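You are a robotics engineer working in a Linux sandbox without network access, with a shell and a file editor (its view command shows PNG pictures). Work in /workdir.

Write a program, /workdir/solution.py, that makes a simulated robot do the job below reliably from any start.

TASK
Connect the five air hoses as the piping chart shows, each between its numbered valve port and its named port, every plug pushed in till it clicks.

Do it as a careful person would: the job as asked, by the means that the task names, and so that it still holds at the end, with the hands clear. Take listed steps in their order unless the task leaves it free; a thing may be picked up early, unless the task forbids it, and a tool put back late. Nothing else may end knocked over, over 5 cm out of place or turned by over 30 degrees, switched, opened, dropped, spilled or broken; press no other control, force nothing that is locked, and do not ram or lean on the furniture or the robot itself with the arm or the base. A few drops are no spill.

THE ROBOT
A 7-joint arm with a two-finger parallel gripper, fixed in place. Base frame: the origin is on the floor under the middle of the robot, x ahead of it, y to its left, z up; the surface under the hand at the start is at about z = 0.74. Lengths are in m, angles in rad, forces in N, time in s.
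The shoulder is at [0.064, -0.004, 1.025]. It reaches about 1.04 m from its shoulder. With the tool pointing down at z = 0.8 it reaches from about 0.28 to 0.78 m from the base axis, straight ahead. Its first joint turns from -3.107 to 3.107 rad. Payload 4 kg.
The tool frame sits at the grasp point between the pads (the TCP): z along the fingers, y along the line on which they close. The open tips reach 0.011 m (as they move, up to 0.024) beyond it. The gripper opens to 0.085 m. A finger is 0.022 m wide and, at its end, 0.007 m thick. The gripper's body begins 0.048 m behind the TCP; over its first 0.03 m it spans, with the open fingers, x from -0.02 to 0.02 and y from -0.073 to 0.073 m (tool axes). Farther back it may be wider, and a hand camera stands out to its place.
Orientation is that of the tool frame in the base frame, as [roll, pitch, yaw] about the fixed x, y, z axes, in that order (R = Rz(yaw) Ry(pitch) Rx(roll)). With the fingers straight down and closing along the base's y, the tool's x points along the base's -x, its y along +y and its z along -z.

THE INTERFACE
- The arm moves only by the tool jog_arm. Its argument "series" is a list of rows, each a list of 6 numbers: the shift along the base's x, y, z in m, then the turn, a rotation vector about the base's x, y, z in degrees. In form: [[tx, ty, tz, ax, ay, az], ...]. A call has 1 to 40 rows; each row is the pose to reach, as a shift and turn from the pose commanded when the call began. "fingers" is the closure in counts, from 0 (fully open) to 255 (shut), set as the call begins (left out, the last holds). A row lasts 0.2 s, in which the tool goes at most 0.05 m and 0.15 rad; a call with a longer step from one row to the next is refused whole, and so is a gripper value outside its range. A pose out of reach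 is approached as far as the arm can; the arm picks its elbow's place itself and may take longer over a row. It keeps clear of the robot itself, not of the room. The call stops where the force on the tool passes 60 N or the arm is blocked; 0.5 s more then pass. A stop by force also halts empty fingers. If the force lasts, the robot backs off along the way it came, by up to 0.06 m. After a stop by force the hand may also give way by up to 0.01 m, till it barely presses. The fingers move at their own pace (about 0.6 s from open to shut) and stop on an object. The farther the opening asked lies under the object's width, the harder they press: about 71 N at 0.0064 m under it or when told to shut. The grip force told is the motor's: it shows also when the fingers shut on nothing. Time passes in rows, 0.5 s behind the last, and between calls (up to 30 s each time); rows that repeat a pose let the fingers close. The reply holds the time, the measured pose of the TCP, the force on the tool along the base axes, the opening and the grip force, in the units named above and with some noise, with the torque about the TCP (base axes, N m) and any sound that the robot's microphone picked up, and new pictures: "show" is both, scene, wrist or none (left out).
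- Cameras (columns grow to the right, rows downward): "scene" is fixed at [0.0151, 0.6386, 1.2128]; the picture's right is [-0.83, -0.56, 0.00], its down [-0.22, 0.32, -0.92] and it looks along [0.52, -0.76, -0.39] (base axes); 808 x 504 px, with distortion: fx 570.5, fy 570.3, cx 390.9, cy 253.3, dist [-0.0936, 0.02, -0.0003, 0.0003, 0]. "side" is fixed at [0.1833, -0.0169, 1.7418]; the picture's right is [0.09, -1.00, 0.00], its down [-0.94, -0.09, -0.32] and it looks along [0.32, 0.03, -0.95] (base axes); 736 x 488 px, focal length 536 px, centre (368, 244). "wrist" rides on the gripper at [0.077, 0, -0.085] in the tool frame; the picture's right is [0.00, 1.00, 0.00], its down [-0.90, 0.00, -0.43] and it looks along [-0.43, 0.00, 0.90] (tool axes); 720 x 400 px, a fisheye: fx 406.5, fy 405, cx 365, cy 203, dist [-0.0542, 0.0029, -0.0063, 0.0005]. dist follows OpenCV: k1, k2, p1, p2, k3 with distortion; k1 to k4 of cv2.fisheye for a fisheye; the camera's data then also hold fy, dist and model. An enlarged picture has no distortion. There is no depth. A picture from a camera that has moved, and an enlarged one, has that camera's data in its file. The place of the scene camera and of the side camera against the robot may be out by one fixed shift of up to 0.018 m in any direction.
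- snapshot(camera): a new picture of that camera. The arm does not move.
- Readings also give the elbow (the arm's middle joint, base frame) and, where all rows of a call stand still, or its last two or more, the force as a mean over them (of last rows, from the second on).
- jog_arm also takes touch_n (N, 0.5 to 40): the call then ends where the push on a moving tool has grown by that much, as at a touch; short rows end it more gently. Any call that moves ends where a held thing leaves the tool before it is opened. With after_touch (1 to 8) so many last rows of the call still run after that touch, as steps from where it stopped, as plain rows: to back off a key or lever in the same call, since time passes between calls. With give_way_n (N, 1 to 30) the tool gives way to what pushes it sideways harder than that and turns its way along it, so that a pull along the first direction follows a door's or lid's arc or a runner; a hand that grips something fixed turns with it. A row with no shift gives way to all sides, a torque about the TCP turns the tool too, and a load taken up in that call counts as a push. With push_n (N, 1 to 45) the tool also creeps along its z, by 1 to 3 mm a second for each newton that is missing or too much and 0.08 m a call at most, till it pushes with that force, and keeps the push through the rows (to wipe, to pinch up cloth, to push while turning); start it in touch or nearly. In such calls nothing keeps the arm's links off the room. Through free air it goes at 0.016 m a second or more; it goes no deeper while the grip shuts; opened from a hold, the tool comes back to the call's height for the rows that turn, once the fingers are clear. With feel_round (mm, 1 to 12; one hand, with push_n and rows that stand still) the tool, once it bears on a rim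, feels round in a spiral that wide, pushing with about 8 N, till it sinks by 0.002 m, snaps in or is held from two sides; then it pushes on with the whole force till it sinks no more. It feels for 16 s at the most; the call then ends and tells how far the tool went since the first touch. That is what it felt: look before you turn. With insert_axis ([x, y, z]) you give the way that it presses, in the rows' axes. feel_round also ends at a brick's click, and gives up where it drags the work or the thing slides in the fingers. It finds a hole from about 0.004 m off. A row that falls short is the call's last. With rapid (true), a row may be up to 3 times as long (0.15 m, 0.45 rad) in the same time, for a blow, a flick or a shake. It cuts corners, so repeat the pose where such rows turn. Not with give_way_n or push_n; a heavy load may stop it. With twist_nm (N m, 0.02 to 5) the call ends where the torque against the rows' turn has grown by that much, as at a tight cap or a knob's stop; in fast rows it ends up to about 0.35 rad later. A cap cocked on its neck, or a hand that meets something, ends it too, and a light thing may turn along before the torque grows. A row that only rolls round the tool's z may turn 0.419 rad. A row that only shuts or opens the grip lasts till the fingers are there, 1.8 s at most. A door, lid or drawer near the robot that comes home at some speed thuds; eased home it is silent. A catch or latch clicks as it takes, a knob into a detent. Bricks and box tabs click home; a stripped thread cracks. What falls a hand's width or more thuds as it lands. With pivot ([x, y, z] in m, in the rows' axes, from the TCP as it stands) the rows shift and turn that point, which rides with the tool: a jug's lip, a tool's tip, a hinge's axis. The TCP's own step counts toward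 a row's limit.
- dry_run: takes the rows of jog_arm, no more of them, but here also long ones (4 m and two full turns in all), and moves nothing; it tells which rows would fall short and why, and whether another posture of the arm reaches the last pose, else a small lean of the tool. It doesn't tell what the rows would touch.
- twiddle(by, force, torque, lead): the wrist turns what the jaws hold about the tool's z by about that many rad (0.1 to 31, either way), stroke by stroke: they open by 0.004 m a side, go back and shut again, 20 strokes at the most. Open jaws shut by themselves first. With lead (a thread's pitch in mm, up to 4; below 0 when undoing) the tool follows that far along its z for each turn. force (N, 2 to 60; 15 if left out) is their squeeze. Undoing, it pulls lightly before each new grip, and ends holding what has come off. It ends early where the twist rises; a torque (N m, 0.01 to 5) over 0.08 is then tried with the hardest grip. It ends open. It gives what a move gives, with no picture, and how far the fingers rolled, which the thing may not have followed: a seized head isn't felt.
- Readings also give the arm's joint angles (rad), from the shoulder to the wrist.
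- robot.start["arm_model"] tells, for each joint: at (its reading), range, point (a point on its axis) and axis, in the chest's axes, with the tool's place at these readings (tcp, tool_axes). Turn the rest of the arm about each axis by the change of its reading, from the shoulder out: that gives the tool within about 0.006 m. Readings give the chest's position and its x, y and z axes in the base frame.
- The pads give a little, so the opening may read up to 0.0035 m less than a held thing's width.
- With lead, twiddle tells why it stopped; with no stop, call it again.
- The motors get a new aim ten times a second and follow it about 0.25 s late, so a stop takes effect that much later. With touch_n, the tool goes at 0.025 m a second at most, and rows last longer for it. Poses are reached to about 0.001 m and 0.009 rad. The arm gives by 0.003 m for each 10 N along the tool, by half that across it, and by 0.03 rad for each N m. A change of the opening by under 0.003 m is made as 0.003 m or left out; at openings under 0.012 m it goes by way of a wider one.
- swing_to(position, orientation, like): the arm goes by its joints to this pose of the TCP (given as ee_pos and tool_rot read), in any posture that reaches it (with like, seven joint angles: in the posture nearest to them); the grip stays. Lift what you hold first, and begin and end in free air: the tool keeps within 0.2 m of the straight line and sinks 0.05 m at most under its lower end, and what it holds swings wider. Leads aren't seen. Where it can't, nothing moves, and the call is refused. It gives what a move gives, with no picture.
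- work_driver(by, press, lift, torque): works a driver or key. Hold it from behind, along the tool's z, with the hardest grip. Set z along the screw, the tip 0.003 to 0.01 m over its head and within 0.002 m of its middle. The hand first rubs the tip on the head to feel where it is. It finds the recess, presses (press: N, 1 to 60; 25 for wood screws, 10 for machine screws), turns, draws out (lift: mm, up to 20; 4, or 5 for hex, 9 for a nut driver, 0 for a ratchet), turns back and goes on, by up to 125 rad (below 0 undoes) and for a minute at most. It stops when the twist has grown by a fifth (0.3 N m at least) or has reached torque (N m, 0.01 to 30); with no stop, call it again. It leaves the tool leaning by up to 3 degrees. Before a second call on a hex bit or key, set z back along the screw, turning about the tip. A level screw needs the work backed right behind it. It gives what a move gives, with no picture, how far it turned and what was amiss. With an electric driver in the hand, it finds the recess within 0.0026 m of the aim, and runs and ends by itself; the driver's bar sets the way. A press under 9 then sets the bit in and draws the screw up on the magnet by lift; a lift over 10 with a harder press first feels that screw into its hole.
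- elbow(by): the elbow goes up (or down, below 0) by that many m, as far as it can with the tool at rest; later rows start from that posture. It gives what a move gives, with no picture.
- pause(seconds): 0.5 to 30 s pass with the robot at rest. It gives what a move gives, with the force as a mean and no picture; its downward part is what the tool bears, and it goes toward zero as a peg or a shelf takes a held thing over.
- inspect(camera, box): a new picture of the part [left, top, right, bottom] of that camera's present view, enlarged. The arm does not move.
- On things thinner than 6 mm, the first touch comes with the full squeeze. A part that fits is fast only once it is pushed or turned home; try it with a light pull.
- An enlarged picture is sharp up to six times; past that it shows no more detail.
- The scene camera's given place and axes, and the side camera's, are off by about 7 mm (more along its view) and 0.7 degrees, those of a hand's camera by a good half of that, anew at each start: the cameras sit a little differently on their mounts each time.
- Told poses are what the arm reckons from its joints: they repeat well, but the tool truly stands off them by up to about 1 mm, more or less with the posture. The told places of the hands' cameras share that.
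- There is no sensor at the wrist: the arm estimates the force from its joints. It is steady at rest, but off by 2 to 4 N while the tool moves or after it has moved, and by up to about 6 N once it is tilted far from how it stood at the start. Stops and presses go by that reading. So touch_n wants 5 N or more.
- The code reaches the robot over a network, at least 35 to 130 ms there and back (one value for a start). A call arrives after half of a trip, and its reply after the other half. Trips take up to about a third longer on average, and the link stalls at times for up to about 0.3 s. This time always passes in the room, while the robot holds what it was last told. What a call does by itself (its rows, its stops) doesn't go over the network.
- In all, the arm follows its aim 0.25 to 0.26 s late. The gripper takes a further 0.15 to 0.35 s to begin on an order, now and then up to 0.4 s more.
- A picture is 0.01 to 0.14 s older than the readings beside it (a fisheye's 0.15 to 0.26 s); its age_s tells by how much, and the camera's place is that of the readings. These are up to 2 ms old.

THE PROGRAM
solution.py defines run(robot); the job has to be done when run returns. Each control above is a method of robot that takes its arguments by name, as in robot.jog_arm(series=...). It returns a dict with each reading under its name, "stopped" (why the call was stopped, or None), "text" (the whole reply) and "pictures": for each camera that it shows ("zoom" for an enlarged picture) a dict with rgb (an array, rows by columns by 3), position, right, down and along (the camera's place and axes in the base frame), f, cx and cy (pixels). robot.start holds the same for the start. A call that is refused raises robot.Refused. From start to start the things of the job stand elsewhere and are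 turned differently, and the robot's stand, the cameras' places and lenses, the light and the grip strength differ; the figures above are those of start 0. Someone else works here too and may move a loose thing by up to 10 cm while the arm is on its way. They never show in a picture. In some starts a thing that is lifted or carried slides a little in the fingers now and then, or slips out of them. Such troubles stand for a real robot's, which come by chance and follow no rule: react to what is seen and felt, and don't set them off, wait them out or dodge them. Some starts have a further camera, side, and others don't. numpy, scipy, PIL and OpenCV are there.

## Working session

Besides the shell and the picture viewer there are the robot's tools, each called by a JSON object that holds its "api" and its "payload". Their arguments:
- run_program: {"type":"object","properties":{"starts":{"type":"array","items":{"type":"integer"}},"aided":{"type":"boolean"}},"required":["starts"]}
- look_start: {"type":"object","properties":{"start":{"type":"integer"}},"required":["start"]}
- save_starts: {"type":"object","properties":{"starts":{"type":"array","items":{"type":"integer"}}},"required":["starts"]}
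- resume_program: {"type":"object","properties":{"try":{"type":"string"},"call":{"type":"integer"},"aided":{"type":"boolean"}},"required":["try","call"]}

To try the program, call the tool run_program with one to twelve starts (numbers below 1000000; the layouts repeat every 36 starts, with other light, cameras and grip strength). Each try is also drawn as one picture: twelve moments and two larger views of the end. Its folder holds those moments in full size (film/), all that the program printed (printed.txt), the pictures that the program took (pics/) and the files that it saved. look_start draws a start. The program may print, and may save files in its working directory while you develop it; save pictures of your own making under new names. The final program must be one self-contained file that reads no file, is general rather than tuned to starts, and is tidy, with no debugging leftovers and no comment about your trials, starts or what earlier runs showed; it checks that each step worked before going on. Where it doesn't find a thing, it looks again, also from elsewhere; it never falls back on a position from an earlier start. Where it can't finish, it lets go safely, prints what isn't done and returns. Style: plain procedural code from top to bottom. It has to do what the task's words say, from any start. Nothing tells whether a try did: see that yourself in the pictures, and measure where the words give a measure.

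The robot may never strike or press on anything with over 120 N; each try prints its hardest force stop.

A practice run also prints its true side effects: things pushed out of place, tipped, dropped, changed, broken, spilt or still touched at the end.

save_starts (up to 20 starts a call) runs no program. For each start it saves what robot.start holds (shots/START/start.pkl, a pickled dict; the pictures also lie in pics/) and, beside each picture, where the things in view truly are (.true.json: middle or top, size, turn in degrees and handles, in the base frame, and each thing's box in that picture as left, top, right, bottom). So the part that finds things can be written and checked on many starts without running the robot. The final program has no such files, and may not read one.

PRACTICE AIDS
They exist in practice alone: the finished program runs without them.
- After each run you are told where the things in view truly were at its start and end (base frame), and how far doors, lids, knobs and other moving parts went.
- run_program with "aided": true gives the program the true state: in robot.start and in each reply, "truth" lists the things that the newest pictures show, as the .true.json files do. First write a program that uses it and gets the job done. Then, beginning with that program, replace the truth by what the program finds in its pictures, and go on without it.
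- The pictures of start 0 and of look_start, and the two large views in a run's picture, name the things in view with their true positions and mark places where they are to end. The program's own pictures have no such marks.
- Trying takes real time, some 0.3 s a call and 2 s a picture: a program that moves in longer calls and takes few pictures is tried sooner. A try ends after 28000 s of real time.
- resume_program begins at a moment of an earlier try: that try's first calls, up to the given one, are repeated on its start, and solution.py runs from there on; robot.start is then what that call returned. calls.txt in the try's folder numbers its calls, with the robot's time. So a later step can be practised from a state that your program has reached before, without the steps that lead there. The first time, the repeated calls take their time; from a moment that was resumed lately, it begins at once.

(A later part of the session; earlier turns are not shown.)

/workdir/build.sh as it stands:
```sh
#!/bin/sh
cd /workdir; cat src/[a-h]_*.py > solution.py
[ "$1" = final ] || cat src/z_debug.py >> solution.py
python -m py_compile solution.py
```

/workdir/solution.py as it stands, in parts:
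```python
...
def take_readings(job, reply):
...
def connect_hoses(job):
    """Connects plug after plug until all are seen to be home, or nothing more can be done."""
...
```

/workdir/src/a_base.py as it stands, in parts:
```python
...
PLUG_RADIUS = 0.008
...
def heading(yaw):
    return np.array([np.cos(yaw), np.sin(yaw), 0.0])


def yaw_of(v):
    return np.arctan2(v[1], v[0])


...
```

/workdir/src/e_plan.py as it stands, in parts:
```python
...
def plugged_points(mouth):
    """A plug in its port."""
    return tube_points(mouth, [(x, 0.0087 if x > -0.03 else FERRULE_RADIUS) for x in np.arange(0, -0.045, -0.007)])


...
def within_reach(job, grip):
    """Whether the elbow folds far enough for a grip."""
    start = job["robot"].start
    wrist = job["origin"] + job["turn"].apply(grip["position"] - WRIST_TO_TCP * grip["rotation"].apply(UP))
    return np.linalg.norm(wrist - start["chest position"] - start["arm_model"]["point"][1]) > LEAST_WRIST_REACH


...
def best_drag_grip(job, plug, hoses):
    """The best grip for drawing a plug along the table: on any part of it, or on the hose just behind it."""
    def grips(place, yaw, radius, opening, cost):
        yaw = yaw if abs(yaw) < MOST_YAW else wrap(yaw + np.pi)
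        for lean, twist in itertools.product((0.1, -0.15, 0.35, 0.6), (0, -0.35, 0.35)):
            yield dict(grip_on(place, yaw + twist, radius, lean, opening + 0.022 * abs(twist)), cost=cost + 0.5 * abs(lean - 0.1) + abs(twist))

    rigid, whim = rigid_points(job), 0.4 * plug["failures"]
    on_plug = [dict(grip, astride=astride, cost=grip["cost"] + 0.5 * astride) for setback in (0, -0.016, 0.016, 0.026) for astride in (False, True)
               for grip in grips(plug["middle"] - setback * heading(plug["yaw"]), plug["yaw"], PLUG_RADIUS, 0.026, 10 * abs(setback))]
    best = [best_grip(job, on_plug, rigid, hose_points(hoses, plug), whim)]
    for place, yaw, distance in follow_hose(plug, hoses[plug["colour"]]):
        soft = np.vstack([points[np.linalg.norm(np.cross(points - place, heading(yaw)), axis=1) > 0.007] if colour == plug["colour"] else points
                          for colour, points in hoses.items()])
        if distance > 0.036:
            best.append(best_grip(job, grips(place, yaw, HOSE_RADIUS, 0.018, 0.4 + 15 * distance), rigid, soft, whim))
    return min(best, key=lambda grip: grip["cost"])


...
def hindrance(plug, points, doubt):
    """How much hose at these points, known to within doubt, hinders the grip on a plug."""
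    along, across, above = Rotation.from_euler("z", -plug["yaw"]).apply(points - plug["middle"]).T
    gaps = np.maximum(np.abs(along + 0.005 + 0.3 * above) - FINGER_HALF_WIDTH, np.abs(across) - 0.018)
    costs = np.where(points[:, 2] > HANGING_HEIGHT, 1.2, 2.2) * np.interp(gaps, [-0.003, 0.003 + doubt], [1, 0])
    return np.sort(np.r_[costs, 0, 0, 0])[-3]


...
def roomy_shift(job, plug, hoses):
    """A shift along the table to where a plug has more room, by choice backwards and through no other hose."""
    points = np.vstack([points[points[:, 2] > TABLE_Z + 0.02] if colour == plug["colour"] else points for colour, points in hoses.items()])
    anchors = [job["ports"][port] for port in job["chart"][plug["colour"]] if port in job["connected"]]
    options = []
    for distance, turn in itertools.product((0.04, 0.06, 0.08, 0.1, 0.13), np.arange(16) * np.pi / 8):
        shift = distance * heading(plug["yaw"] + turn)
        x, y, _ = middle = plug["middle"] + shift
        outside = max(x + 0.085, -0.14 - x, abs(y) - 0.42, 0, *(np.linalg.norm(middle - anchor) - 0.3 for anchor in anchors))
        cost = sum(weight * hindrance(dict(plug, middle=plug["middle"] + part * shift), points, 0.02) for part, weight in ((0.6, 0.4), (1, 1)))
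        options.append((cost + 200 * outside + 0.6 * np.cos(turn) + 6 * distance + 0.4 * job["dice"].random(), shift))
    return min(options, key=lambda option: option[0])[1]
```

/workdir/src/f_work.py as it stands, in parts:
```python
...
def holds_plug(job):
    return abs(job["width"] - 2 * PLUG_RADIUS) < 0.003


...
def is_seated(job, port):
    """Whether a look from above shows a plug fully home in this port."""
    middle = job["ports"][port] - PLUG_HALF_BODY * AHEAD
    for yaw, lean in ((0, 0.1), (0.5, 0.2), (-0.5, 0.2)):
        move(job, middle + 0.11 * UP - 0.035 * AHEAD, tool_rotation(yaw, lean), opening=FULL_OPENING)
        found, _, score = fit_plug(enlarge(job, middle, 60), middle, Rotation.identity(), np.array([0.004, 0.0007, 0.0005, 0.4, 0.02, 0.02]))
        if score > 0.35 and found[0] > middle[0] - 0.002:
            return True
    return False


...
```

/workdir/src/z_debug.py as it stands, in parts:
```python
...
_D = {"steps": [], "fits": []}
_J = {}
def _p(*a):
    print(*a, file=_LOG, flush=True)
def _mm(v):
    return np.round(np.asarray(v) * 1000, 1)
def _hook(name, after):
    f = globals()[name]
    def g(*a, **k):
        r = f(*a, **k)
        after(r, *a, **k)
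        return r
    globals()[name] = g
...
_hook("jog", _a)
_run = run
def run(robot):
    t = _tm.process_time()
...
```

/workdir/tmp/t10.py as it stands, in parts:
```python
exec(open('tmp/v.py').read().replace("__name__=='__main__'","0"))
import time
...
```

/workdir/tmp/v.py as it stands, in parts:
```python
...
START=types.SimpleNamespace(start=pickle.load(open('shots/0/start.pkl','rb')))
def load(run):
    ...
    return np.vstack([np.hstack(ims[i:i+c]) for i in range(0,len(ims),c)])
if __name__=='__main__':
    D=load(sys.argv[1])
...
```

```bash
cd /workdir && python - <<'EOF'
s=open('src/e_plan.py').read()
s=s.replace("for x in np.arange(0, -0.045, -0.007)]","for x in np.arange(0, -0.04, -0.006)]")
s=s.replace("itertools.product((0.1, -0.15, 0.35, 0.6), (0, -0.35, 0.35))","itertools.product((0.1, -0.15, 0.35, 0.6), (0, -0.3, 0.3, -0.55, 0.55))")
s=s.replace('''    on_plug = [dict(grip, astride=astride, cost=grip["cost"] + 0.5 * astride) for setback in (0, -0.016, 0.016, 0.026) for astride in (False, True)
               for grip in grips(plug["middle"] - setback * heading(plug["yaw"]), plug["yaw"], PLUG_RADIUS, 0.026, 10 * abs(setback))]
''','''    on_plug = [dict(grip, astride=astride) for setback in (0, -0.016, 0.016, 0.026, 0.034)
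               for opening, astride, cost in ((0.024, False, 0), (0.026, True, 0.5), (0.04, True, 0.7))
               for grip in grips(plug["middle"] - setback * heading(plug["yaw"]), plug["yaw"], PLUG_RADIUS, opening, cost + 15 * abs(setback))]
''')
s=s.replace('''        cost = sum(weight * hindrance(dict(plug, middle=plug["middle"] + part * shift), points, 0.02) for part, weight in ((0.6, 0.4), (1, 1)))
''','''        cost = hindrance(dict(plug, middle=middle), points, 0.015)
        cost += 0.5 * sum(hindrance(dict(plug, middle=plug["middle"] + part * shift), points, 0) for part in (0.3, 0.55, 0.8))
''').replace("0.6 * np.cos(turn) + 6 * distance","0.4 * np.cos(turn) + 8 * distance")
open('src/e_plan.py','w').write(s)
EOF
python tmp/t10.py | grep DRAG
```

```text
     r [ -20. -126.] -25° cost 39.5 lean 0.45 side 0 slide 0 0.3s | DRAG 1.6 [-16.   0.] lean 0.60 tw 0.55 astride 0 side 0 shift [-74. -68.] 2.3s
     y [-16. 124.] 29° cost 54.2 lean 0.30 side 0 slide 0 0.2s | DRAG 3.9 [-34.   0.] lean 0.35 tw -0.55 astride 1 side 0 shift [-79.  61.] 2.5s
     r [ -14. -128.] -10° cost 20.9 lean 0.45 side 0 slide 0 0.2s | DRAG 1.0 [-26.   0.] lean 0.60 tw 0.00 astride 0 side 12 shift [-82. -57.] 2.2s
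     y [-18. 124.] 29° cost 48.8 lean 0.05 side 0 slide 0 0.4s | DRAG 2.8 [-34.  -0.] lean 0.35 tw -0.30 astride 1 side 0 shift [-65. 113.] 3.2s
     r [ -16. -128.] -10° cost 19.5 lean 0.45 side 0 slide 0 0.3s | DRAG 1.0 [-26.   0.] lean 0.60 tw 0.00 astride 0 side 12 shift [-82. -57.] 2.4s
     y [-18. 124.] 29° cost 48.0 lean 0.05 side 0 slide 0 0.3s | DRAG 2.7 [-34.  -0.] lean 0.35 tw -0.30 astride 1 side 0 shift [-65. 113.] 3.0s
     y [-16. 116.] 29° cost 59.2 lean 0.05 side 0 slide 0 0.3s | DRAG 2.1 [-26.   0.] lean 0.60 tw -0.55 astride 1 side 0 shift [-77.  21.] 2.6s
     r [-268. -192.] 110° cost 0.0 lean 0.30 side 0 slide 0 0.0s | DRAG 0.0 [0. 0.] lean 0.10 tw -3.14 astride 0 side 0 shift [130.  -6.] 0.6s
     y [-16. 116.] 29° cost 59.8 lean 0.45 side 0 slide 0 0.3s | DRAG 2.2 [-34.  -0.] lean 0.35 tw -0.55 astride 1 side 0 shift [-77.  21.] 2.7s
     r [-332. -346.] 140° cost 1.2 lean 0.30 side 0 slide 60 0.1s | DRAG 0.5 [-34.  -0.] lean 0.10 tw -3.14 astride 0 side 0 shift [130.  11.] 0.4s
     y [-16. 116.] 29° cost 58.8 lean 0.45 side 0 slide 0 0.3s | DRAG 2.2 [-26.   0.] lean 0.60 tw -0.55 astride 1 side 0 shift [-77.  21.] 3.2s
     y [-14. 112.] 25° cost 58.0 lean 0.45 side 0 slide 0 0.3s | DRAG 2.0 [-26.   0.] lean 0.60 tw -0.30 astride 1 side 0 shift [-75.  27.] 3.3s
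     y [-30. 108.] 10° cost 6.0 lean 0.45 side 24 slide 0 0.4s | DRAG 1.2 [-16.   0.] lean 0.60 tw 0.00 astride 1 side 0 shift [-54.  84.] 2.5s
     y [-28. 108.] 14° cost 6.6 lean 0.45 side 24 slide 0 0.4s | DRAG 1.2 [-16.  -0.] lean 0.60 tw 0.00 astride 1 side 0 shift [-79. 103.] 2.9s
     y [-24. 104.] 14° cost 22.4 lean 0.45 side 0 slide 0 0.4s | DRAG 1.0 [-16.  -0.] lean 0.60 tw 0.00 astride 1 side 0 shift [-79. 103.] 2.5s
```

```bash
cd /workdir && python - <<'EOF'
s=open('src/e_plan.py').read()
s=s.replace('''        cost = hindrance(dict(plug, middle=middle), points, 0.015)
        cost += 0.5 * sum(hindrance(dict(plug, middle=plug["middle"] + part * shift), points, 0) for part in (0.3, 0.55, 0.8))
''','''        along, across, _ = Rotation.from_euler("z", -yaw_of(shift)).apply(points - plug["middle"]).T
        blocked = ((along > 0.025) & (along < distance + 0.015) & (np.abs(across) < 0.006)).sum() > 5
        cost = 1.5 * blocked + 0.7 * hindrance(dict(plug, middle=middle), points, 0.015)
''').replace("+ 0.4 * job[\"dice\"].random(), shift))","+ 0.3 * (1 + plug[\"failures\"]) * job[\"dice\"].random(), shift))")
open('src/e_plan.py','w').write(s)
EOF
python tmp/t10.py | grep DRAG | sed 's/cost.*|//' ; ./build.sh; grep -n "^ *[0-9]*" runs/009_start33/calls.txt | sed -n '1,3p;515,526p' | cut -c1-200
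```

```text
     r [ -20. -126.] -25°  DRAG 1.6 [-16.   0.] lean 0.60 tw 0.55 astride 0 side 0 shift [-68.  74.] 1.8s
     y [-16. 124.] 29°  DRAG 3.9 [-34.   0.] lean 0.35 tw -0.55 astride 1 side 0 shift [-77.  21.] 2.1s
     r [ -14. -128.] -10°  DRAG 1.0 [-26.   0.] lean 0.60 tw 0.00 astride 0 side 12 shift [-82. -57.] 1.7s
     y [-18. 124.] 29°  DRAG 2.8 [-34.  -0.] lean 0.35 tw -0.30 astride 1 side 0 shift [-77.  21.] 2.4s
     r [ -16. -128.] -10°  DRAG 1.0 [-26.   0.] lean 0.60 tw 0.00 astride 0 side 12 shift [-82. -57.] 1.8s
     y [-18. 124.] 29°  DRAG 2.7 [-34.  -0.] lean 0.35 tw -0.30 astride 1 side 0 shift [-77.  21.] 2.2s
     y [-16. 116.] 29°  DRAG 2.1 [-26.   0.] lean 0.60 tw -0.55 astride 1 side 0 shift [-77.  21.] 2.1s
     r [-268. -192.] 110°  DRAG 0.0 [0. 0.] lean 0.10 tw -3.14 astride 0 side 0 shift [130.  -6.] 0.4s
     y [-16. 116.] 29°  DRAG 2.2 [-34.  -0.] lean 0.35 tw -0.55 astride 1 side 0 shift [-77.  21.] 2.2s
     r [-332. -346.] 140°  DRAG 0.5 [-34.  -0.] lean 0.10 tw -3.14 astride 0 side 0 shift [130.  11.] 0.2s
     y [-16. 116.] 29°  DRAG 2.2 [-26.   0.] lean 0.60 tw -0.55 astride 1 side 0 shift [-77.  21.] 2.8s
     y [-14. 112.] 25°  DRAG 2.0 [-26.   0.] lean 0.60 tw -0.30 astride 1 side 0 shift [-75.  27.] 2.5s
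     y [-30. 108.] 10°  DRAG 1.2 [-16.   0.] lean 0.60 tw 0.00 astride 1 side 0 shift [-54.  84.] 1.8s
     y [-28. 108.] 14°  DRAG 1.2 [-16.  -0.] lean 0.60 tw 0.00 astride 1 side 0 shift [-103.  -79.] 2.2s
     y [-24. 104.] 14°  DRAG 1.0 [-16.  -0.] lean 0.60 tw 0.00 astride 1 side 0 shift [-103.  -79.] 1.9s
1:1 16.9 s swing_to
2:2 18.5 s jog_arm
3:3 22.0 s jog_arm
515:515 1226.3 s jog_arm
516:516 1228.6 s jog_arm
517:517 1234.0 s jog_arm
518:518 1235.8 s jog_arm
519:519 1236.0 s inspect
520:520 1239.2 s jog_arm
521:521 1240.6 s jog_arm
522:522 1242.0 s jog_arm
523:523 1243.5 s jog_arm
524:524 1244.9 s jog_arm
525:525 1246.3 s jog_arm
526:526 1247.9 s jog_arm
```

```bash
cd /workdir && sed -i 's/0.4 \* np.cos(turn) + 8 \* distance/0.4 * np.cos(turn) + 6 * distance + 10 * abs(shift[1])/' src/e_plan.py && cat > tmp/resume.py <<'EOF'
# resume.py rundir step [rounds] -> solution.py that goes on from that survey; prints the call number
import sys,re,os,base64
exec(open('tmp/v.py').read().replace("__name__=='__main__'","0"))
run,step=sys.argv[1],int(sys.argv[2]);rounds=int(sys.argv[3]) if len(sys.argv)>3 else 8
D=load(run);job={k:v for k,v in D['steps'][step]['job'].items() if k not in('robot','dice')}
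t=float(re.search(r'== step %d t ([0-9.]+)'%step,open(run+'/log.txt').read())[1])
call=min((abs(float(l.split()[1])-t),int(l.split()[0])) for l in open(run+'/calls.txt') if l[0].isdigit())[1]
lens={k:v for k,v in D['steps'][step]['views'][0].items() if k in('f','fy','cx','cy','dist','model')}
extra={'arm_model':START.start['arm_model'],'chest position':START.start['chest position']}
blob=base64.b64encode(pickle.dumps((job,lens,extra))).decode()
src=''.join(open('src/'+f).read() for f in sorted(os.listdir('src')) if f[0]<='h')
src+=f'''

MOST_ROUNDS = {rounds}
def run(robot):
    import base64, pickle
    job, lens, extra = pickle.loads(base64.b64decode("{blob}"))
    class P:
        start = dict(extra, pictures={{"wrist": dict(lens, rgb=np.zeros((400, 720, 3)))}})
        def __getattr__(self, n): return getattr(robot, n)
    job.update(robot=P(), dice=np.random.default_rng(0))
    take_readings(job, robot.start)
    connect_hoses(job)
    print("connected", sorted(job["connected"]))
'''
open('solution.py','w').write(src+open('src/z_debug.py').read())
print('call',call)
EOF
cat > tmp/s.sh <<'EOF'
#!/bin/sh
# short log
grep -vE "^(  fit|  bore|lined|close|  gripcost)" $1/log.txt | sed -E 's/^(push [A-Za-z]+ max [0-9]+ cap [0-9]+).*/\1/; s/np.float64//g; s/ +/ /g' | cut -c1-${2:-170}
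EOF
chmod +x tmp/s.sh; python tmp/resume.py runs/009_start33 19 6
```

```text
call 541
```

{"api": "resume_program", "payload": {"try": "009_start33", "call": 541}}

```text
start 33: the program ran to its end; ended at 1453 s after 76 calls; force stops 0; side effects: none; picture: runs/011_start33/film.png
truly, at the start (base frame, m): yellow hose middle [0.329, 0.369, 0.746]; yellow plug middle [0.403, 0.475, 0.748], turned -47.0 degrees; yellow plug middle [0.449, 0.435, 0.748], turned -50.0 degrees; blue hose middle [0.261, 0.427, 0.746]; blue plug middle [0.267, 0.57, 0.748], turned -16.0 degrees; blue plug middle [0.319, 0.534, 0.748], turned -10.0 degrees; red hose middle [0.541, 0.138, 0.749]; red plug middle [0.589, 0.262, 0.748], turned -37.0 degrees; red plug middle [0.637, 0.225, 0.748], turned -37.0 degrees; green hose middle [0.366, 0.261, 0.744]; green plug middle [0.462, 0.353, 0.748], turned -59.0 degrees; green plug middle [0.493, 0.302, 0.748], turned -59.0 degrees; white hose middle [0.475, 0.074, 0.744]; white plug middle [0.585, 0.148, 0.748], turned -69.0 degrees; white plug middle [0.606, 0.091, 0.748], turned -69.0 degrees
truly, at the end (base frame, m): yellow hose middle [0.342, 0.44, 0.775]; yellow plug middle [0.336, 0.59, 0.792], turned 137.0 degrees; yellow plug middle [0.47, 0.456, 0.792], turned -45.0 degrees; blue hose middle [0.346, 0.433, 0.794]; blue plug middle [0.406, 0.519, 0.792], turned -45.0 degrees; blue plug middle [0.501, 0.424, 0.792], turned -46.0 degrees; red hose middle [0.534, 0.226, 0.774]; red plug middle [0.533, 0.392, 0.792], turned -45.0 degrees; red plug middle [0.693, 0.233, 0.792], turned -45.0 degrees; green hose middle [0.522, 0.228, 0.765]; green plug middle [0.565, 0.36, 0.792], turned -45.0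 degrees; green plug middle [0.657, 0.268, 0.792], turned -45.0 degrees; white hose middle [0.595, 0.167, 0.772]; white plug middle [0.597, 0.328, 0.792], turned -45.0 degrees; white plug middle [0.756, 0.169, 0.792], turned -45.0 degrees
connected [0, 1, 2, 3, 4, 5, 6, 7, 8, 9]
rounds 2 surveys 2
```

```bash
cd /workdir && cut -c1-200 runs/011_start33/log.txt; ls runs/011_start33/film
```

```text
== step 0 t 1291.1 calls 5 y(-17,114,12 29° 1.6)
choice yellow [-18.  114.  752.5] port 0 failures 0
  fit 0.69 [ 0.5  2.5 -1.9] [ 0.8 -0.1  1.2]
close (array([ 0.2,  2.9, -3.4]), array([1.2, 0.1]))
  gripcost 56.65
DRAW 2.14 (array([-26.,   0.,   0.]), 'astride', True, 'twist -0.55')
grasp True cost 2.14 lean 0.60 open 0.052 side [0. 0. 0.] slide [0. 0. 0.] w 0.0044 dz [-0.1 -1.1  0.1]
  shift [-77.7  19.1   0. ]
  ! stopped in row 5: the force on the tool changed by as much a None [-120.7  118.8  815.1] [ 0.4 -0.4  0.4]

== step 1 t 1353.3 calls 24 y(-149,200,9 100° 1.7)
choice yellow [-150.   200.   749.5] port 0 failures 0
  fit 0.73 [ 0.1 -0.7  0.4] [-0.1 -0.6  2. ]
close (array([ 0.5,  1. , -1.1]), array([2. , 0.6]))
  gripcost 0.70
grasp True cost 0.70 lean 0.16 open 0.024 side [ 0. 12.  0.] slide [-0.  0.  0.] w 0.0161 dz [-0.4 -0.2  0.2]
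  fit 0.62 [ 2.8 -0.1 -1.3] [ 1.  -1.   0.5]
  bore [0.  0.1 0.6]
lined w 0.0161 (array([-5.5, -0.1, 20.2]), 7.6, 'bore', array([0. , 0.1, 0.6])) q [0.984, 0.888, -0.382, 1.353, -2.656, -0.853, -0.731]
push True max 16 cap 31 -2.7:0,0,0 -1.2:0,0,0 1.1:-1,0,0 3.3:-1,1,0 4.7:-2,1,-1 6.5:-1,1,-3 9.1:-4,0,-1 11.3:-5,0,0 11.8:-9,0,0 12.7:-12,0,0 13.6:-15,-1,0 17.8:-14,-1,0 17.7:-2,0,0 lat [ 0.3 -1.4]
  fit 0.51 [ 1.6 -0.4  0.3] [ 0.6 -1.7  0.8]
SEATED 0 True
  fit 0.48 [1.7 0.3 0.4] [-0.1 -4.1 -0.3]
SEATED 1 True
  fit 0.55 [1.  0.4 0.2] [-1.6 -1.1 -0.4]
SEATED 2 True
  fit 0.44 [1.4 0.7 0.5] [-0.8 -4.2 -1.5]
SEATED 3 True
  fit 0.49 [1.7 0.2 0.3] [ 0.2 -2.5 -0.1]
SEATED 4 True
  fit 0.46 [1.5 0.1 0.5] [ 0.  -4.5  0. ]
SEATED 5 True
  fit 0.50 [0.8 0.4 0.3] [ 0.2 -1.4  0.2]
SEATED 6 True
  fit 0.48 [1.5 0.7 0.6] [ 0.1 -4.6 -0.3]
SEATED 7 True
  fit 0.47 [0.3 0.9 0.3] [-22.2  -1.4  -0.1]
SEATED 8 True
  fit 0.52 [0.8 1.2 0.3] [-0.3 -0.7 -0.5]
SEATED 9 True
cpu 28.117932251
00_0s.png
01_62s.png
02_101s.png
03_161s.png
04_224s.png
05_357s.png
06_494s.png
07_719s.png
08_841s.png
09_1040s.png
10_1221s.png
11_1453s.png
```

```bash
cd /workdir && sed -i 's/found\[0\] > middle\[0\] - 0.002:/found[0] > middle[0] - 0.0012:/' src/f_work.py && python - <<'EOF'
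s=open('src/z_debug.py').read()
s=s.replace('''_run = run
''','''def _snap(job, name):
    cv2.imwrite("s%02d_%s.jpg" % (len(_D["steps"]) - 1, name), job["robot"].snapshot(camera="wrist")["pictures"]["wrist"]["rgb"][::-1, ::-1, ::-1])
_draw = draw_out
def draw_out(job, plug, hoses):
    _J["drag"] = True
    _draw(job, plug, hoses)
    _J["drag"] = False
_hook("grasp", lambda r, job, grip: (_J.get("drag") or not r or not holds_plug(job) or grip["cost"] > 1) and _snap(job, "a"))
_let = let_go
def let_go(job, opening):
    if _J.get("drag"):
        _snap(job, "b")
        _p("  dragged to", _mm(job["position"]), "w", job["width"], job["force"])
    _let(job, opening)
    if _J.get("drag"):
        _snap(job, "c")
_run = run
''')
open('src/z_debug.py','w').write(s)
EOF
./build.sh
```

```text
(no output)
```

{"api": "run_program", "payload": {"starts": [33,30,23,5,35,0]}}

```text
start 33: the program ran to its end; ended at 991 s after 424 calls; force stops 0; side effects: none; picture: runs/012_start33/film.png
truly, at the start (base frame, m): yellow hose middle [0.329, 0.369, 0.746]; yellow plug middle [0.403, 0.475, 0.748], turned -47.0 degrees; yellow plug middle [0.449, 0.435, 0.748], turned -50.0 degrees; blue hose middle [0.261, 0.427, 0.746]; blue plug middle [0.267, 0.57, 0.748], turned -16.0 degrees; blue plug middle [0.319, 0.534, 0.748], turned -10.0 degrees; red hose middle [0.541, 0.138, 0.749]; red plug middle [0.589, 0.262, 0.748], turned -37.0 degrees; red plug middle [0.637, 0.225, 0.748], turned -37.0 degrees; green hose middle [0.366, 0.261, 0.744]; green plug middle [0.462, 0.353, 0.748], turned -59.0 degrees; green plug middle [0.493, 0.302, 0.748], turned -59.0 degrees; white hose middle [0.475, 0.074, 0.744]; white plug middle [0.585, 0.148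, 0.748], turned -69.0 degrees; white plug middle [0.606, 0.091, 0.748], turned -69.0 degrees
truly, at the end (base frame, m): yellow hose middle [0.317, 0.438, 0.767]; yellow plug middle [0.335, 0.589, 0.792], turned -45.0 degrees; yellow plug middle [0.469, 0.455, 0.792], turned -45.0 degrees; blue hose middle [0.367, 0.383, 0.768]; blue plug middle [0.406, 0.519, 0.792], turned -45.0 degrees; blue plug middle [0.502, 0.424, 0.792], turned -45.0 degrees; red hose middle [0.533, 0.227, 0.772]; red plug middle [0.534, 0.392, 0.792], turned -45.0 degrees; red plug middle [0.692, 0.233, 0.792], turned -45.0 degrees; green hose middle [0.52, 0.231, 0.764]; green plug middle [0.565, 0.36, 0.792], turned -45.0 degrees; green plug middle [0.657, 0.268, 0.792], turned -45.0 degrees; white hose middle [0.597, 0.166, 0.768]; white plug middle [0.597, 0.328, 0.792], turned -45.0 degrees; white plug middle [0.756, 0.169, 0.792], turned -45.0 degrees
All five hoses are connected.
rounds 10 surveys 11

start 30: the program ran to its end; ended at 1055 s after 464 calls; force stops 0; side effects: none; picture: runs/012_start30/film.png
truly, at the start (base frame, m): yellow hose middle [0.35, 0.058, 0.744]; yellow plug middle [0.462, 0.131, 0.748], turned -70.0 degrees; yellow plug middle [0.482, 0.075, 0.748], turned -70.0 degrees; blue hose middle [0.351, 0.249, 0.744]; blue plug middle [0.484, 0.249, 0.748], turned -103.0 degrees; blue plug middle [0.47, 0.19, 0.748], turned -103.0 degrees; red hose middle [0.269, -0.056, 0.744]; red plug middle [0.387, 0.0, 0.748], turned -82.0 degrees; red plug middle [0.404, -0.059, 0.748], turned -83.0 degrees; green hose middle [0.352, -0.086, 0.745]; green plug middle [0.468, -0.026, 0.748], turned -77.0 degrees; green plug middle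 [0.486, -0.084, 0.748], turned -83.0 degrees; white hose middle [0.363, -0.299, 0.744]; white plug middle [0.495, -0.287, 0.748], turned -98.0 degrees; white plug middle [0.487, -0.347, 0.748], turned -98.0 degrees
truly, at the end (base frame, m): yellow hose middle [0.437, 0.168, 0.771]; yellow plug middle [0.554, 0.28, 0.792], turned -90.0 degrees; yellow plug middle [0.554, 0.09, 0.792], turned -90.0 degrees; blue hose middle [0.433, 0.126, 0.768]; blue plug middle [0.554, 0.18, 0.792], turned -90.0 degrees; blue plug middle [0.554, 0.045, 0.792], turned -91.0 degrees; red hose middle [0.438, -0.112, 0.772]; red plug middle [0.554, 0.0, 0.792], turned -90.0 degrees; red plug middle [0.554, -0.225, 0.792], turned -90.0 degrees; green hose middle [0.431, -0.116, 0.764]; green plug middle [0.554, -0.045, 0.792], turned -90.0 degrees; green plug middle [0.554, -0.175, 0.792], turned -90.0 degrees; white hose middle [0.439, -0.203, 0.77]; white plug middle [0.554, -0.09, 0.792], turned -90.0 degrees; white plug middle [0.554, -0.315, 0.792], turned -90.0 degrees
All five hoses are connected.
rounds 10 surveys 10

start 23: the program ran to its end; ended at 943 s after 401 calls; force stops 0; side effects: none; picture: runs/012_start23/film.png
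truly, at the start (base frame, m): yellow hose middle [0.385, 0.276, 0.745]; yellow plug middle [0.518, 0.27, 0.748], turned -103.0 degrees; yellow plug middle [0.501, 0.213, 0.748], turned -104.0 degrees; blue hose middle [0.408, 0.335, 0.746]; blue plug middle [0.495, 0.434, 0.748], turned -53.0 degrees; blue plug middle [0.531, 0.386, 0.748], turned -55.0 degrees; red hose middle [0.277, 0.03, 0.744]; red plug middle [0.394, 0.093, 0.748], turned -75.0 degrees; red plug middle [0.41, 0.035, 0.748], turned -75.0 degrees; green hose middle [0.398, 0.003, 0.75]; green plug middle [0.53, 0.006, 0.748], turned -101.0 degrees; green plug middle [0.518, -0.053, 0.748], turned -101.0 degrees; white hose middle [0.358, -0.22, 0.744]; white plug middle [0.476, -0.16, 0.748], turned -76.0 degrees; white plug middle [0.491, -0.218, 0.748], turned -76.0 degrees
truly, at the end (base frame, m): yellow hose middle [0.435, 0.284, 0.767]; yellow plug middle [0.554, 0.38, 0.792], turned -90.0 degrees; yellow plug middle [0.554, 0.19, 0.792], turned -90.0 degrees; blue hose middle [0.43, 0.216, 0.767]; blue plug middle [0.553, 0.28, 0.792], turned -90.0 degrees; blue plug middle [0.554, 0.145, 0.792], turned -90.0 degrees; red hose middle [0.439, -0.012, 0.769]; red plug middle [0.554, 0.1, 0.792], turned -90.0 degrees; red plug middle [0.554, -0.125, 0.792], turned -90.0 degrees; green hose middle [0.43, -0.011, 0.768]; green plug middle [0.554, 0.055, 0.792], turned -90.0 degrees; green plug middle [0.554, -0.075, 0.792], turned -90.0 degrees; white hose middle [0.44, -0.104, 0.767]; white plug middle [0.554, 0.01, 0.792], turned -90.0 degrees; white plug middle [0.554, -0.215, 0.792], turned -90.0 degrees
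All five hoses are connected.
rounds 10 surveys 10

start 5: the program ran to its end; ended at 948 s after 421 calls; force stops 0; side effects: none; picture: runs/012_start5/film.png
truly, at the start (base frame, m): yellow hose middle [0.339, 0.025, 0.746]; yellow plug middle [0.461, 0.079, 0.748], turned -80.0 degrees; yellow plug middle [0.472, 0.02, 0.748], turned -80.0 degrees; blue hose middle [0.407, 0.079, 0.744]; blue plug middle [0.527, 0.136, 0.748], turned -78.0 degrees; blue plug middle [0.54, 0.077, 0.748], turned -78.0 degrees; red hose middle [0.408, -0.318, 0.744]; red plug middle [0.512, -0.235, 0.748], turned -64.0 degrees; red plug middle [0.537, -0.289, 0.748], turned -64.0 degrees; green hose middle [0.331, -0.117, 0.744]; green plug middle [0.445, -0.049, 0.748], turned -72.0 degrees; green plug middle [0.463, -0.106, 0.748], turned -72.0 degrees; white hose middle [0.346, -0.428, 0.744]; white plug middle [0.465, -0.369, 0.748], turned -77.0 degrees; white plug middle [0.479, -0.427, 0.748], turned -77.0 degrees
truly, at the end (base frame, m): yellow hose middle [0.436, 0.07, 0.768]; yellow plug middle [0.554, 0.18, 0.792], turned -90.0 degrees; yellow plug middle [0.554, -0.01, 0.792], turned -90.0 degrees; blue hose middle [0.435, 0.041, 0.77]; blue plug middle [0.554, 0.08, 0.792], turned -90.0 degrees; blue plug middle [0.554, -0.055, 0.792], turned -90.0 degrees; red hose middle [0.44, -0.213, 0.766]; red plug middle [0.554, -0.1, 0.792], turned -90.0 degrees; red plug middle [0.555, -0.325, 0.792], turned -91.0 degrees; green hose middle [0.43, -0.213, 0.768]; green plug middle [0.554, -0.145, 0.792], turned -90.0 degrees; green plug middle [0.554, -0.275, 0.792], turned -90.0 degrees; white hose middle [0.439, -0.302, 0.768]; white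 plug middle [0.554, -0.19, 0.792], turned -90.0 degrees; white plug middle [0.554, -0.415, 0.792], turned -90.0 degrees
All five hoses are connected.
rounds 10 surveys 10

start 35: the program ran to its end; ended at 1032 s after 468 calls; force stops 0; side effects: none; picture: runs/012_start35/film.png
truly, at the start (base frame, m): yellow hose middle [0.323, 0.371, 0.744]; yellow plug middle [0.359, 0.499, 0.748], turned -29.0 degrees; yellow plug middle [0.412, 0.471, 0.748], turned -29.0 degrees; blue hose middle [0.211, 0.364, 0.744]; blue plug middle [0.269, 0.484, 0.748], turned -39.0 degrees; blue plug middle [0.315, 0.446, 0.748], turned -39.0 degrees; red hose middle [0.473, 0.204, 0.744]; red plug middle [0.562, 0.303, 0.748], turned -55.0 degrees; red plug middle [0.596, 0.254, 0.748], turned -55.0 degrees; green hose middle [0.386, 0.235, 0.744]; green plug middle [0.425, 0.362, 0.748], turned -30.0 degrees; green plug middle [0.477, 0.332, 0.748], turned -30.0 degrees; white hose middle [0.573, 0.093, 0.744]; white plug middle [0.618, 0.218, 0.748], turned -33.0 degrees; white plug middle [0.669, 0.185, 0.748], turned -33.0 degrees
truly, at the end (base frame, m): yellow hose middle [0.298, 0.462, 0.771]; yellow plug middle [0.3, 0.625, 0.792], turned -44.0 degrees; yellow plug middle [0.434, 0.49, 0.792], turned -44.0 degrees; blue hose middle [0.325, 0.428, 0.768]; blue plug middle [0.371, 0.555, 0.792], turned -45.0 degrees; blue plug middle [0.466, 0.459, 0.792], turned -46.0 degrees; red hose middle [0.497, 0.265, 0.768]; red plug middle [0.498, 0.427, 0.792], turned -45.0 degrees; red plug middle [0.657, 0.268, 0.792], turned -46.0 degrees; green hose middle [0.494, 0.257, 0.767]; green plug middle [0.53, 0.395, 0.792], turned -45.0 degrees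; green plug middle [0.622, 0.304, 0.792], turned -45.0 degrees; white hose middle [0.555, 0.208, 0.765]; white plug middle [0.562, 0.364, 0.792], turned -45.0 degrees; white plug middle [0.721, 0.205, 0.792], turned -46.0 degrees; piping chart middle [0.741, 0.552, 0.873], turned -47.0 degrees
All five hoses are connected.
rounds 10 surveys 10

start 0: the program ran to its end; ended at 1066 s after 451 calls; force stops 0; side effects: none; picture: runs/012_start0/film.png
truly, at the start (base frame, m): yellow hose middle [0.449, 0.126, 0.744]; yellow plug middle [0.581, 0.138, 0.748], turned -98.0 degrees; yellow plug middle [0.573, 0.078, 0.748], turned -98.0 degrees; blue hose middle [0.442, 0.284, 0.744]; blue plug middle [0.575, 0.28, 0.748], turned -105.0 degrees; blue plug middle [0.56, 0.222, 0.748], turned -105.0 degrees; red hose middle [0.434, -0.195, 0.744]; red plug middle [0.517, -0.102, 0.748], turned -60.0 degrees; red plug middle [0.565, -0.143, 0.748], turned -57.0 degrees; green hose middle [0.433, 0.031, 0.744]; green plug middle [0.566, 0.027, 0.748], turned -105.0 degrees; green plug middle [0.551, -0.031, 0.748], turned -105.0 degrees; white hose middle [0.432, -0.284, 0.746]; white plug middle [0.566, -0.279, 0.748], turned -100.0 degrees; white plug middle [0.552, -0.337, 0.748], turned -105.0 degrees
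truly, at the end (base frame, m): yellow hose middle [0.485, 0.182, 0.772]; yellow plug middle [0.604, 0.28, 0.792], turned -90.0 degrees; yellow plug middle [0.604, 0.09, 0.792], turned -90.0 degrees; blue hose middle [0.485, 0.135, 0.77]; blue plug middle [0.604, 0.18, 0.792], turned -90.0 degrees; blue plug middle [0.604, 0.045, 0.792], turned -91.0 degrees; red hose middle [0.49, -0.113, 0.766]; red plug middle [0.604, 0.0, 0.792], turned -90.0 degrees; red plug middle [0.604, -0.225, 0.792], turned -91.0 degrees; green hose middle [0.48, -0.105, 0.769]; green plug middle [0.604, -0.045, 0.793], turned -90.0 degrees; green plug middle [0.604, -0.175, 0.792], turned -90.0 degrees; white hose middle [0.49, -0.205, 0.768]; white plug middle [0.604, -0.09, 0.792], turned -90.0 degrees; white plug middle [0.604, -0.315, 0.792], turned -90.0 degrees
All five hoses are connected.
rounds 11 surveys 11
```

```bash
cd /workdir && cat > tmp/sum.py <<'EOF'
# sum.py prefix... : one-screen digest of logs
import sys,re,glob,numpy as np
for d in sorted(sum((glob.glob(f'runs/{p}*') for p in sys.argv[1:]),[])):
    L=open(d+'/log.txt').read().splitlines()
    out=[];seat=[];last=None;notes=[];step=-1;fits=[]
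    for l in L:
        if l.startswith('== step'): step=int(l.split()[2])
        elif l.startswith('choice'): out.append(l.split()[1][0]+l.split('port')[1].split()[0])
        elif l.startswith('push'):
            m=re.match(r'push (\w)\w+ max (\d+) cap (\d+)',l);out[-1]+=f":{'' if m[1]=='T' else 'F'}{m[2]}"
        elif l.startswith('grasp'):
            c=float(l.split()[3]);w=float(re.search(r' w ([0-9.]+)',l)[1])
            if c>1: out[-1]+=f'({c:.1f})'
            if 'False' in l or abs(w-0.016)>0.003: notes.append(f'{step}: '+re.sub(' +',' ',l)[:130])
        elif l.startswith('  fit'): last=l;fits.append(float(l.split()[1]))
        elif l.startswith('SEATED'): seat.append((float(last.split()[1]),float(re.search(r'\[\s*(\S+)',last)[1]),'True' in l))
        elif l.startswith(('DRAW','  !','  dragged','  shift','close None')) or (l.startswith('lined') and 'None' in l) or l.startswith('chart None'): notes.append(f'{step}: '+re.sub(' +',' ',l)[:150])
    s=np.array(seat) if seat else np.zeros((1,3))
    print(d[5:],' '.join(out),'| seat fit>=%.2f x %.1f..%.1f no=%d'%(s[:,0].min(),s[:,1].min(),s[:,1].max(),(s[:,2]==0).sum()),'| surveys',step+1,L[-1][:8])
    for n in notes: print('     ',n)
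EOF
python tmp/sum.py 012
```

```text
012_start0 y0:25 y2:15 r8:F30:32 r4:16 w6:16 w9:19 g7:28 g5(1.0):25 b3:21 b1(2.5) b1:17 | seat fit>=0.43 x 0.9..1.9 no=0 | surveys 11 cpu 109.
      9:  ! stopped in row 4: the force on the tool changed by as much a None [-58.9 271.2 804.7] [ 2.1 0.4 -1.9]
      9:  shift [-55.4 23. 0. ]
012_start23 g7:18 g5:21 w6:23 w9:24 b3:18 b1:16 r4:15 r8:41 y2:20 y0:16 | seat fit>=0.47 x 0.2..2.3 no=0 | surveys 10 cpu 102.
012_start30 y0:20 y2:14 g7:28 g5:20 w6:22 w9:F28:F51:25 b3:19 b1:19 r4:22 r8(1.7):23 | seat fit>=0.47 x 1.1..2.0 no=0 | surveys 10 cpu 106.
      5:  ! stopped in row 4: the arm was blocked; the commanded pose is None [ -35.1 -304.8 812.7] [-50.9 6.3 -1.2]
012_start33 y2:14 y0:14 g7:F26:21 g5:14 b3:17 b1:26 r4:20 r8:24 w9:25 w6(1.7):16 | seat fit>=0.46 x 0.0..1.6 no=0 | surveys 11 cpu 102.
012_start35 y0:23 y2:17 w9:14 w6:23 r4:22 r8:F27:33 b3:17 b1(1.9):13 g7(1.6):F27:28 g5:18 | seat fit>=0.45 x 0.3..2.1 no=0 | surveys 10 cpu 113.
012_start5 r8:F28:26 r4:21 w6:16 w9:12 g7:21 g5:16 b3:22 b1:25 y2:18 y0(1.4):19 | seat fit>=0.45 x 0.0..1.0 no=0 | surveys 10 cpu 100.
```

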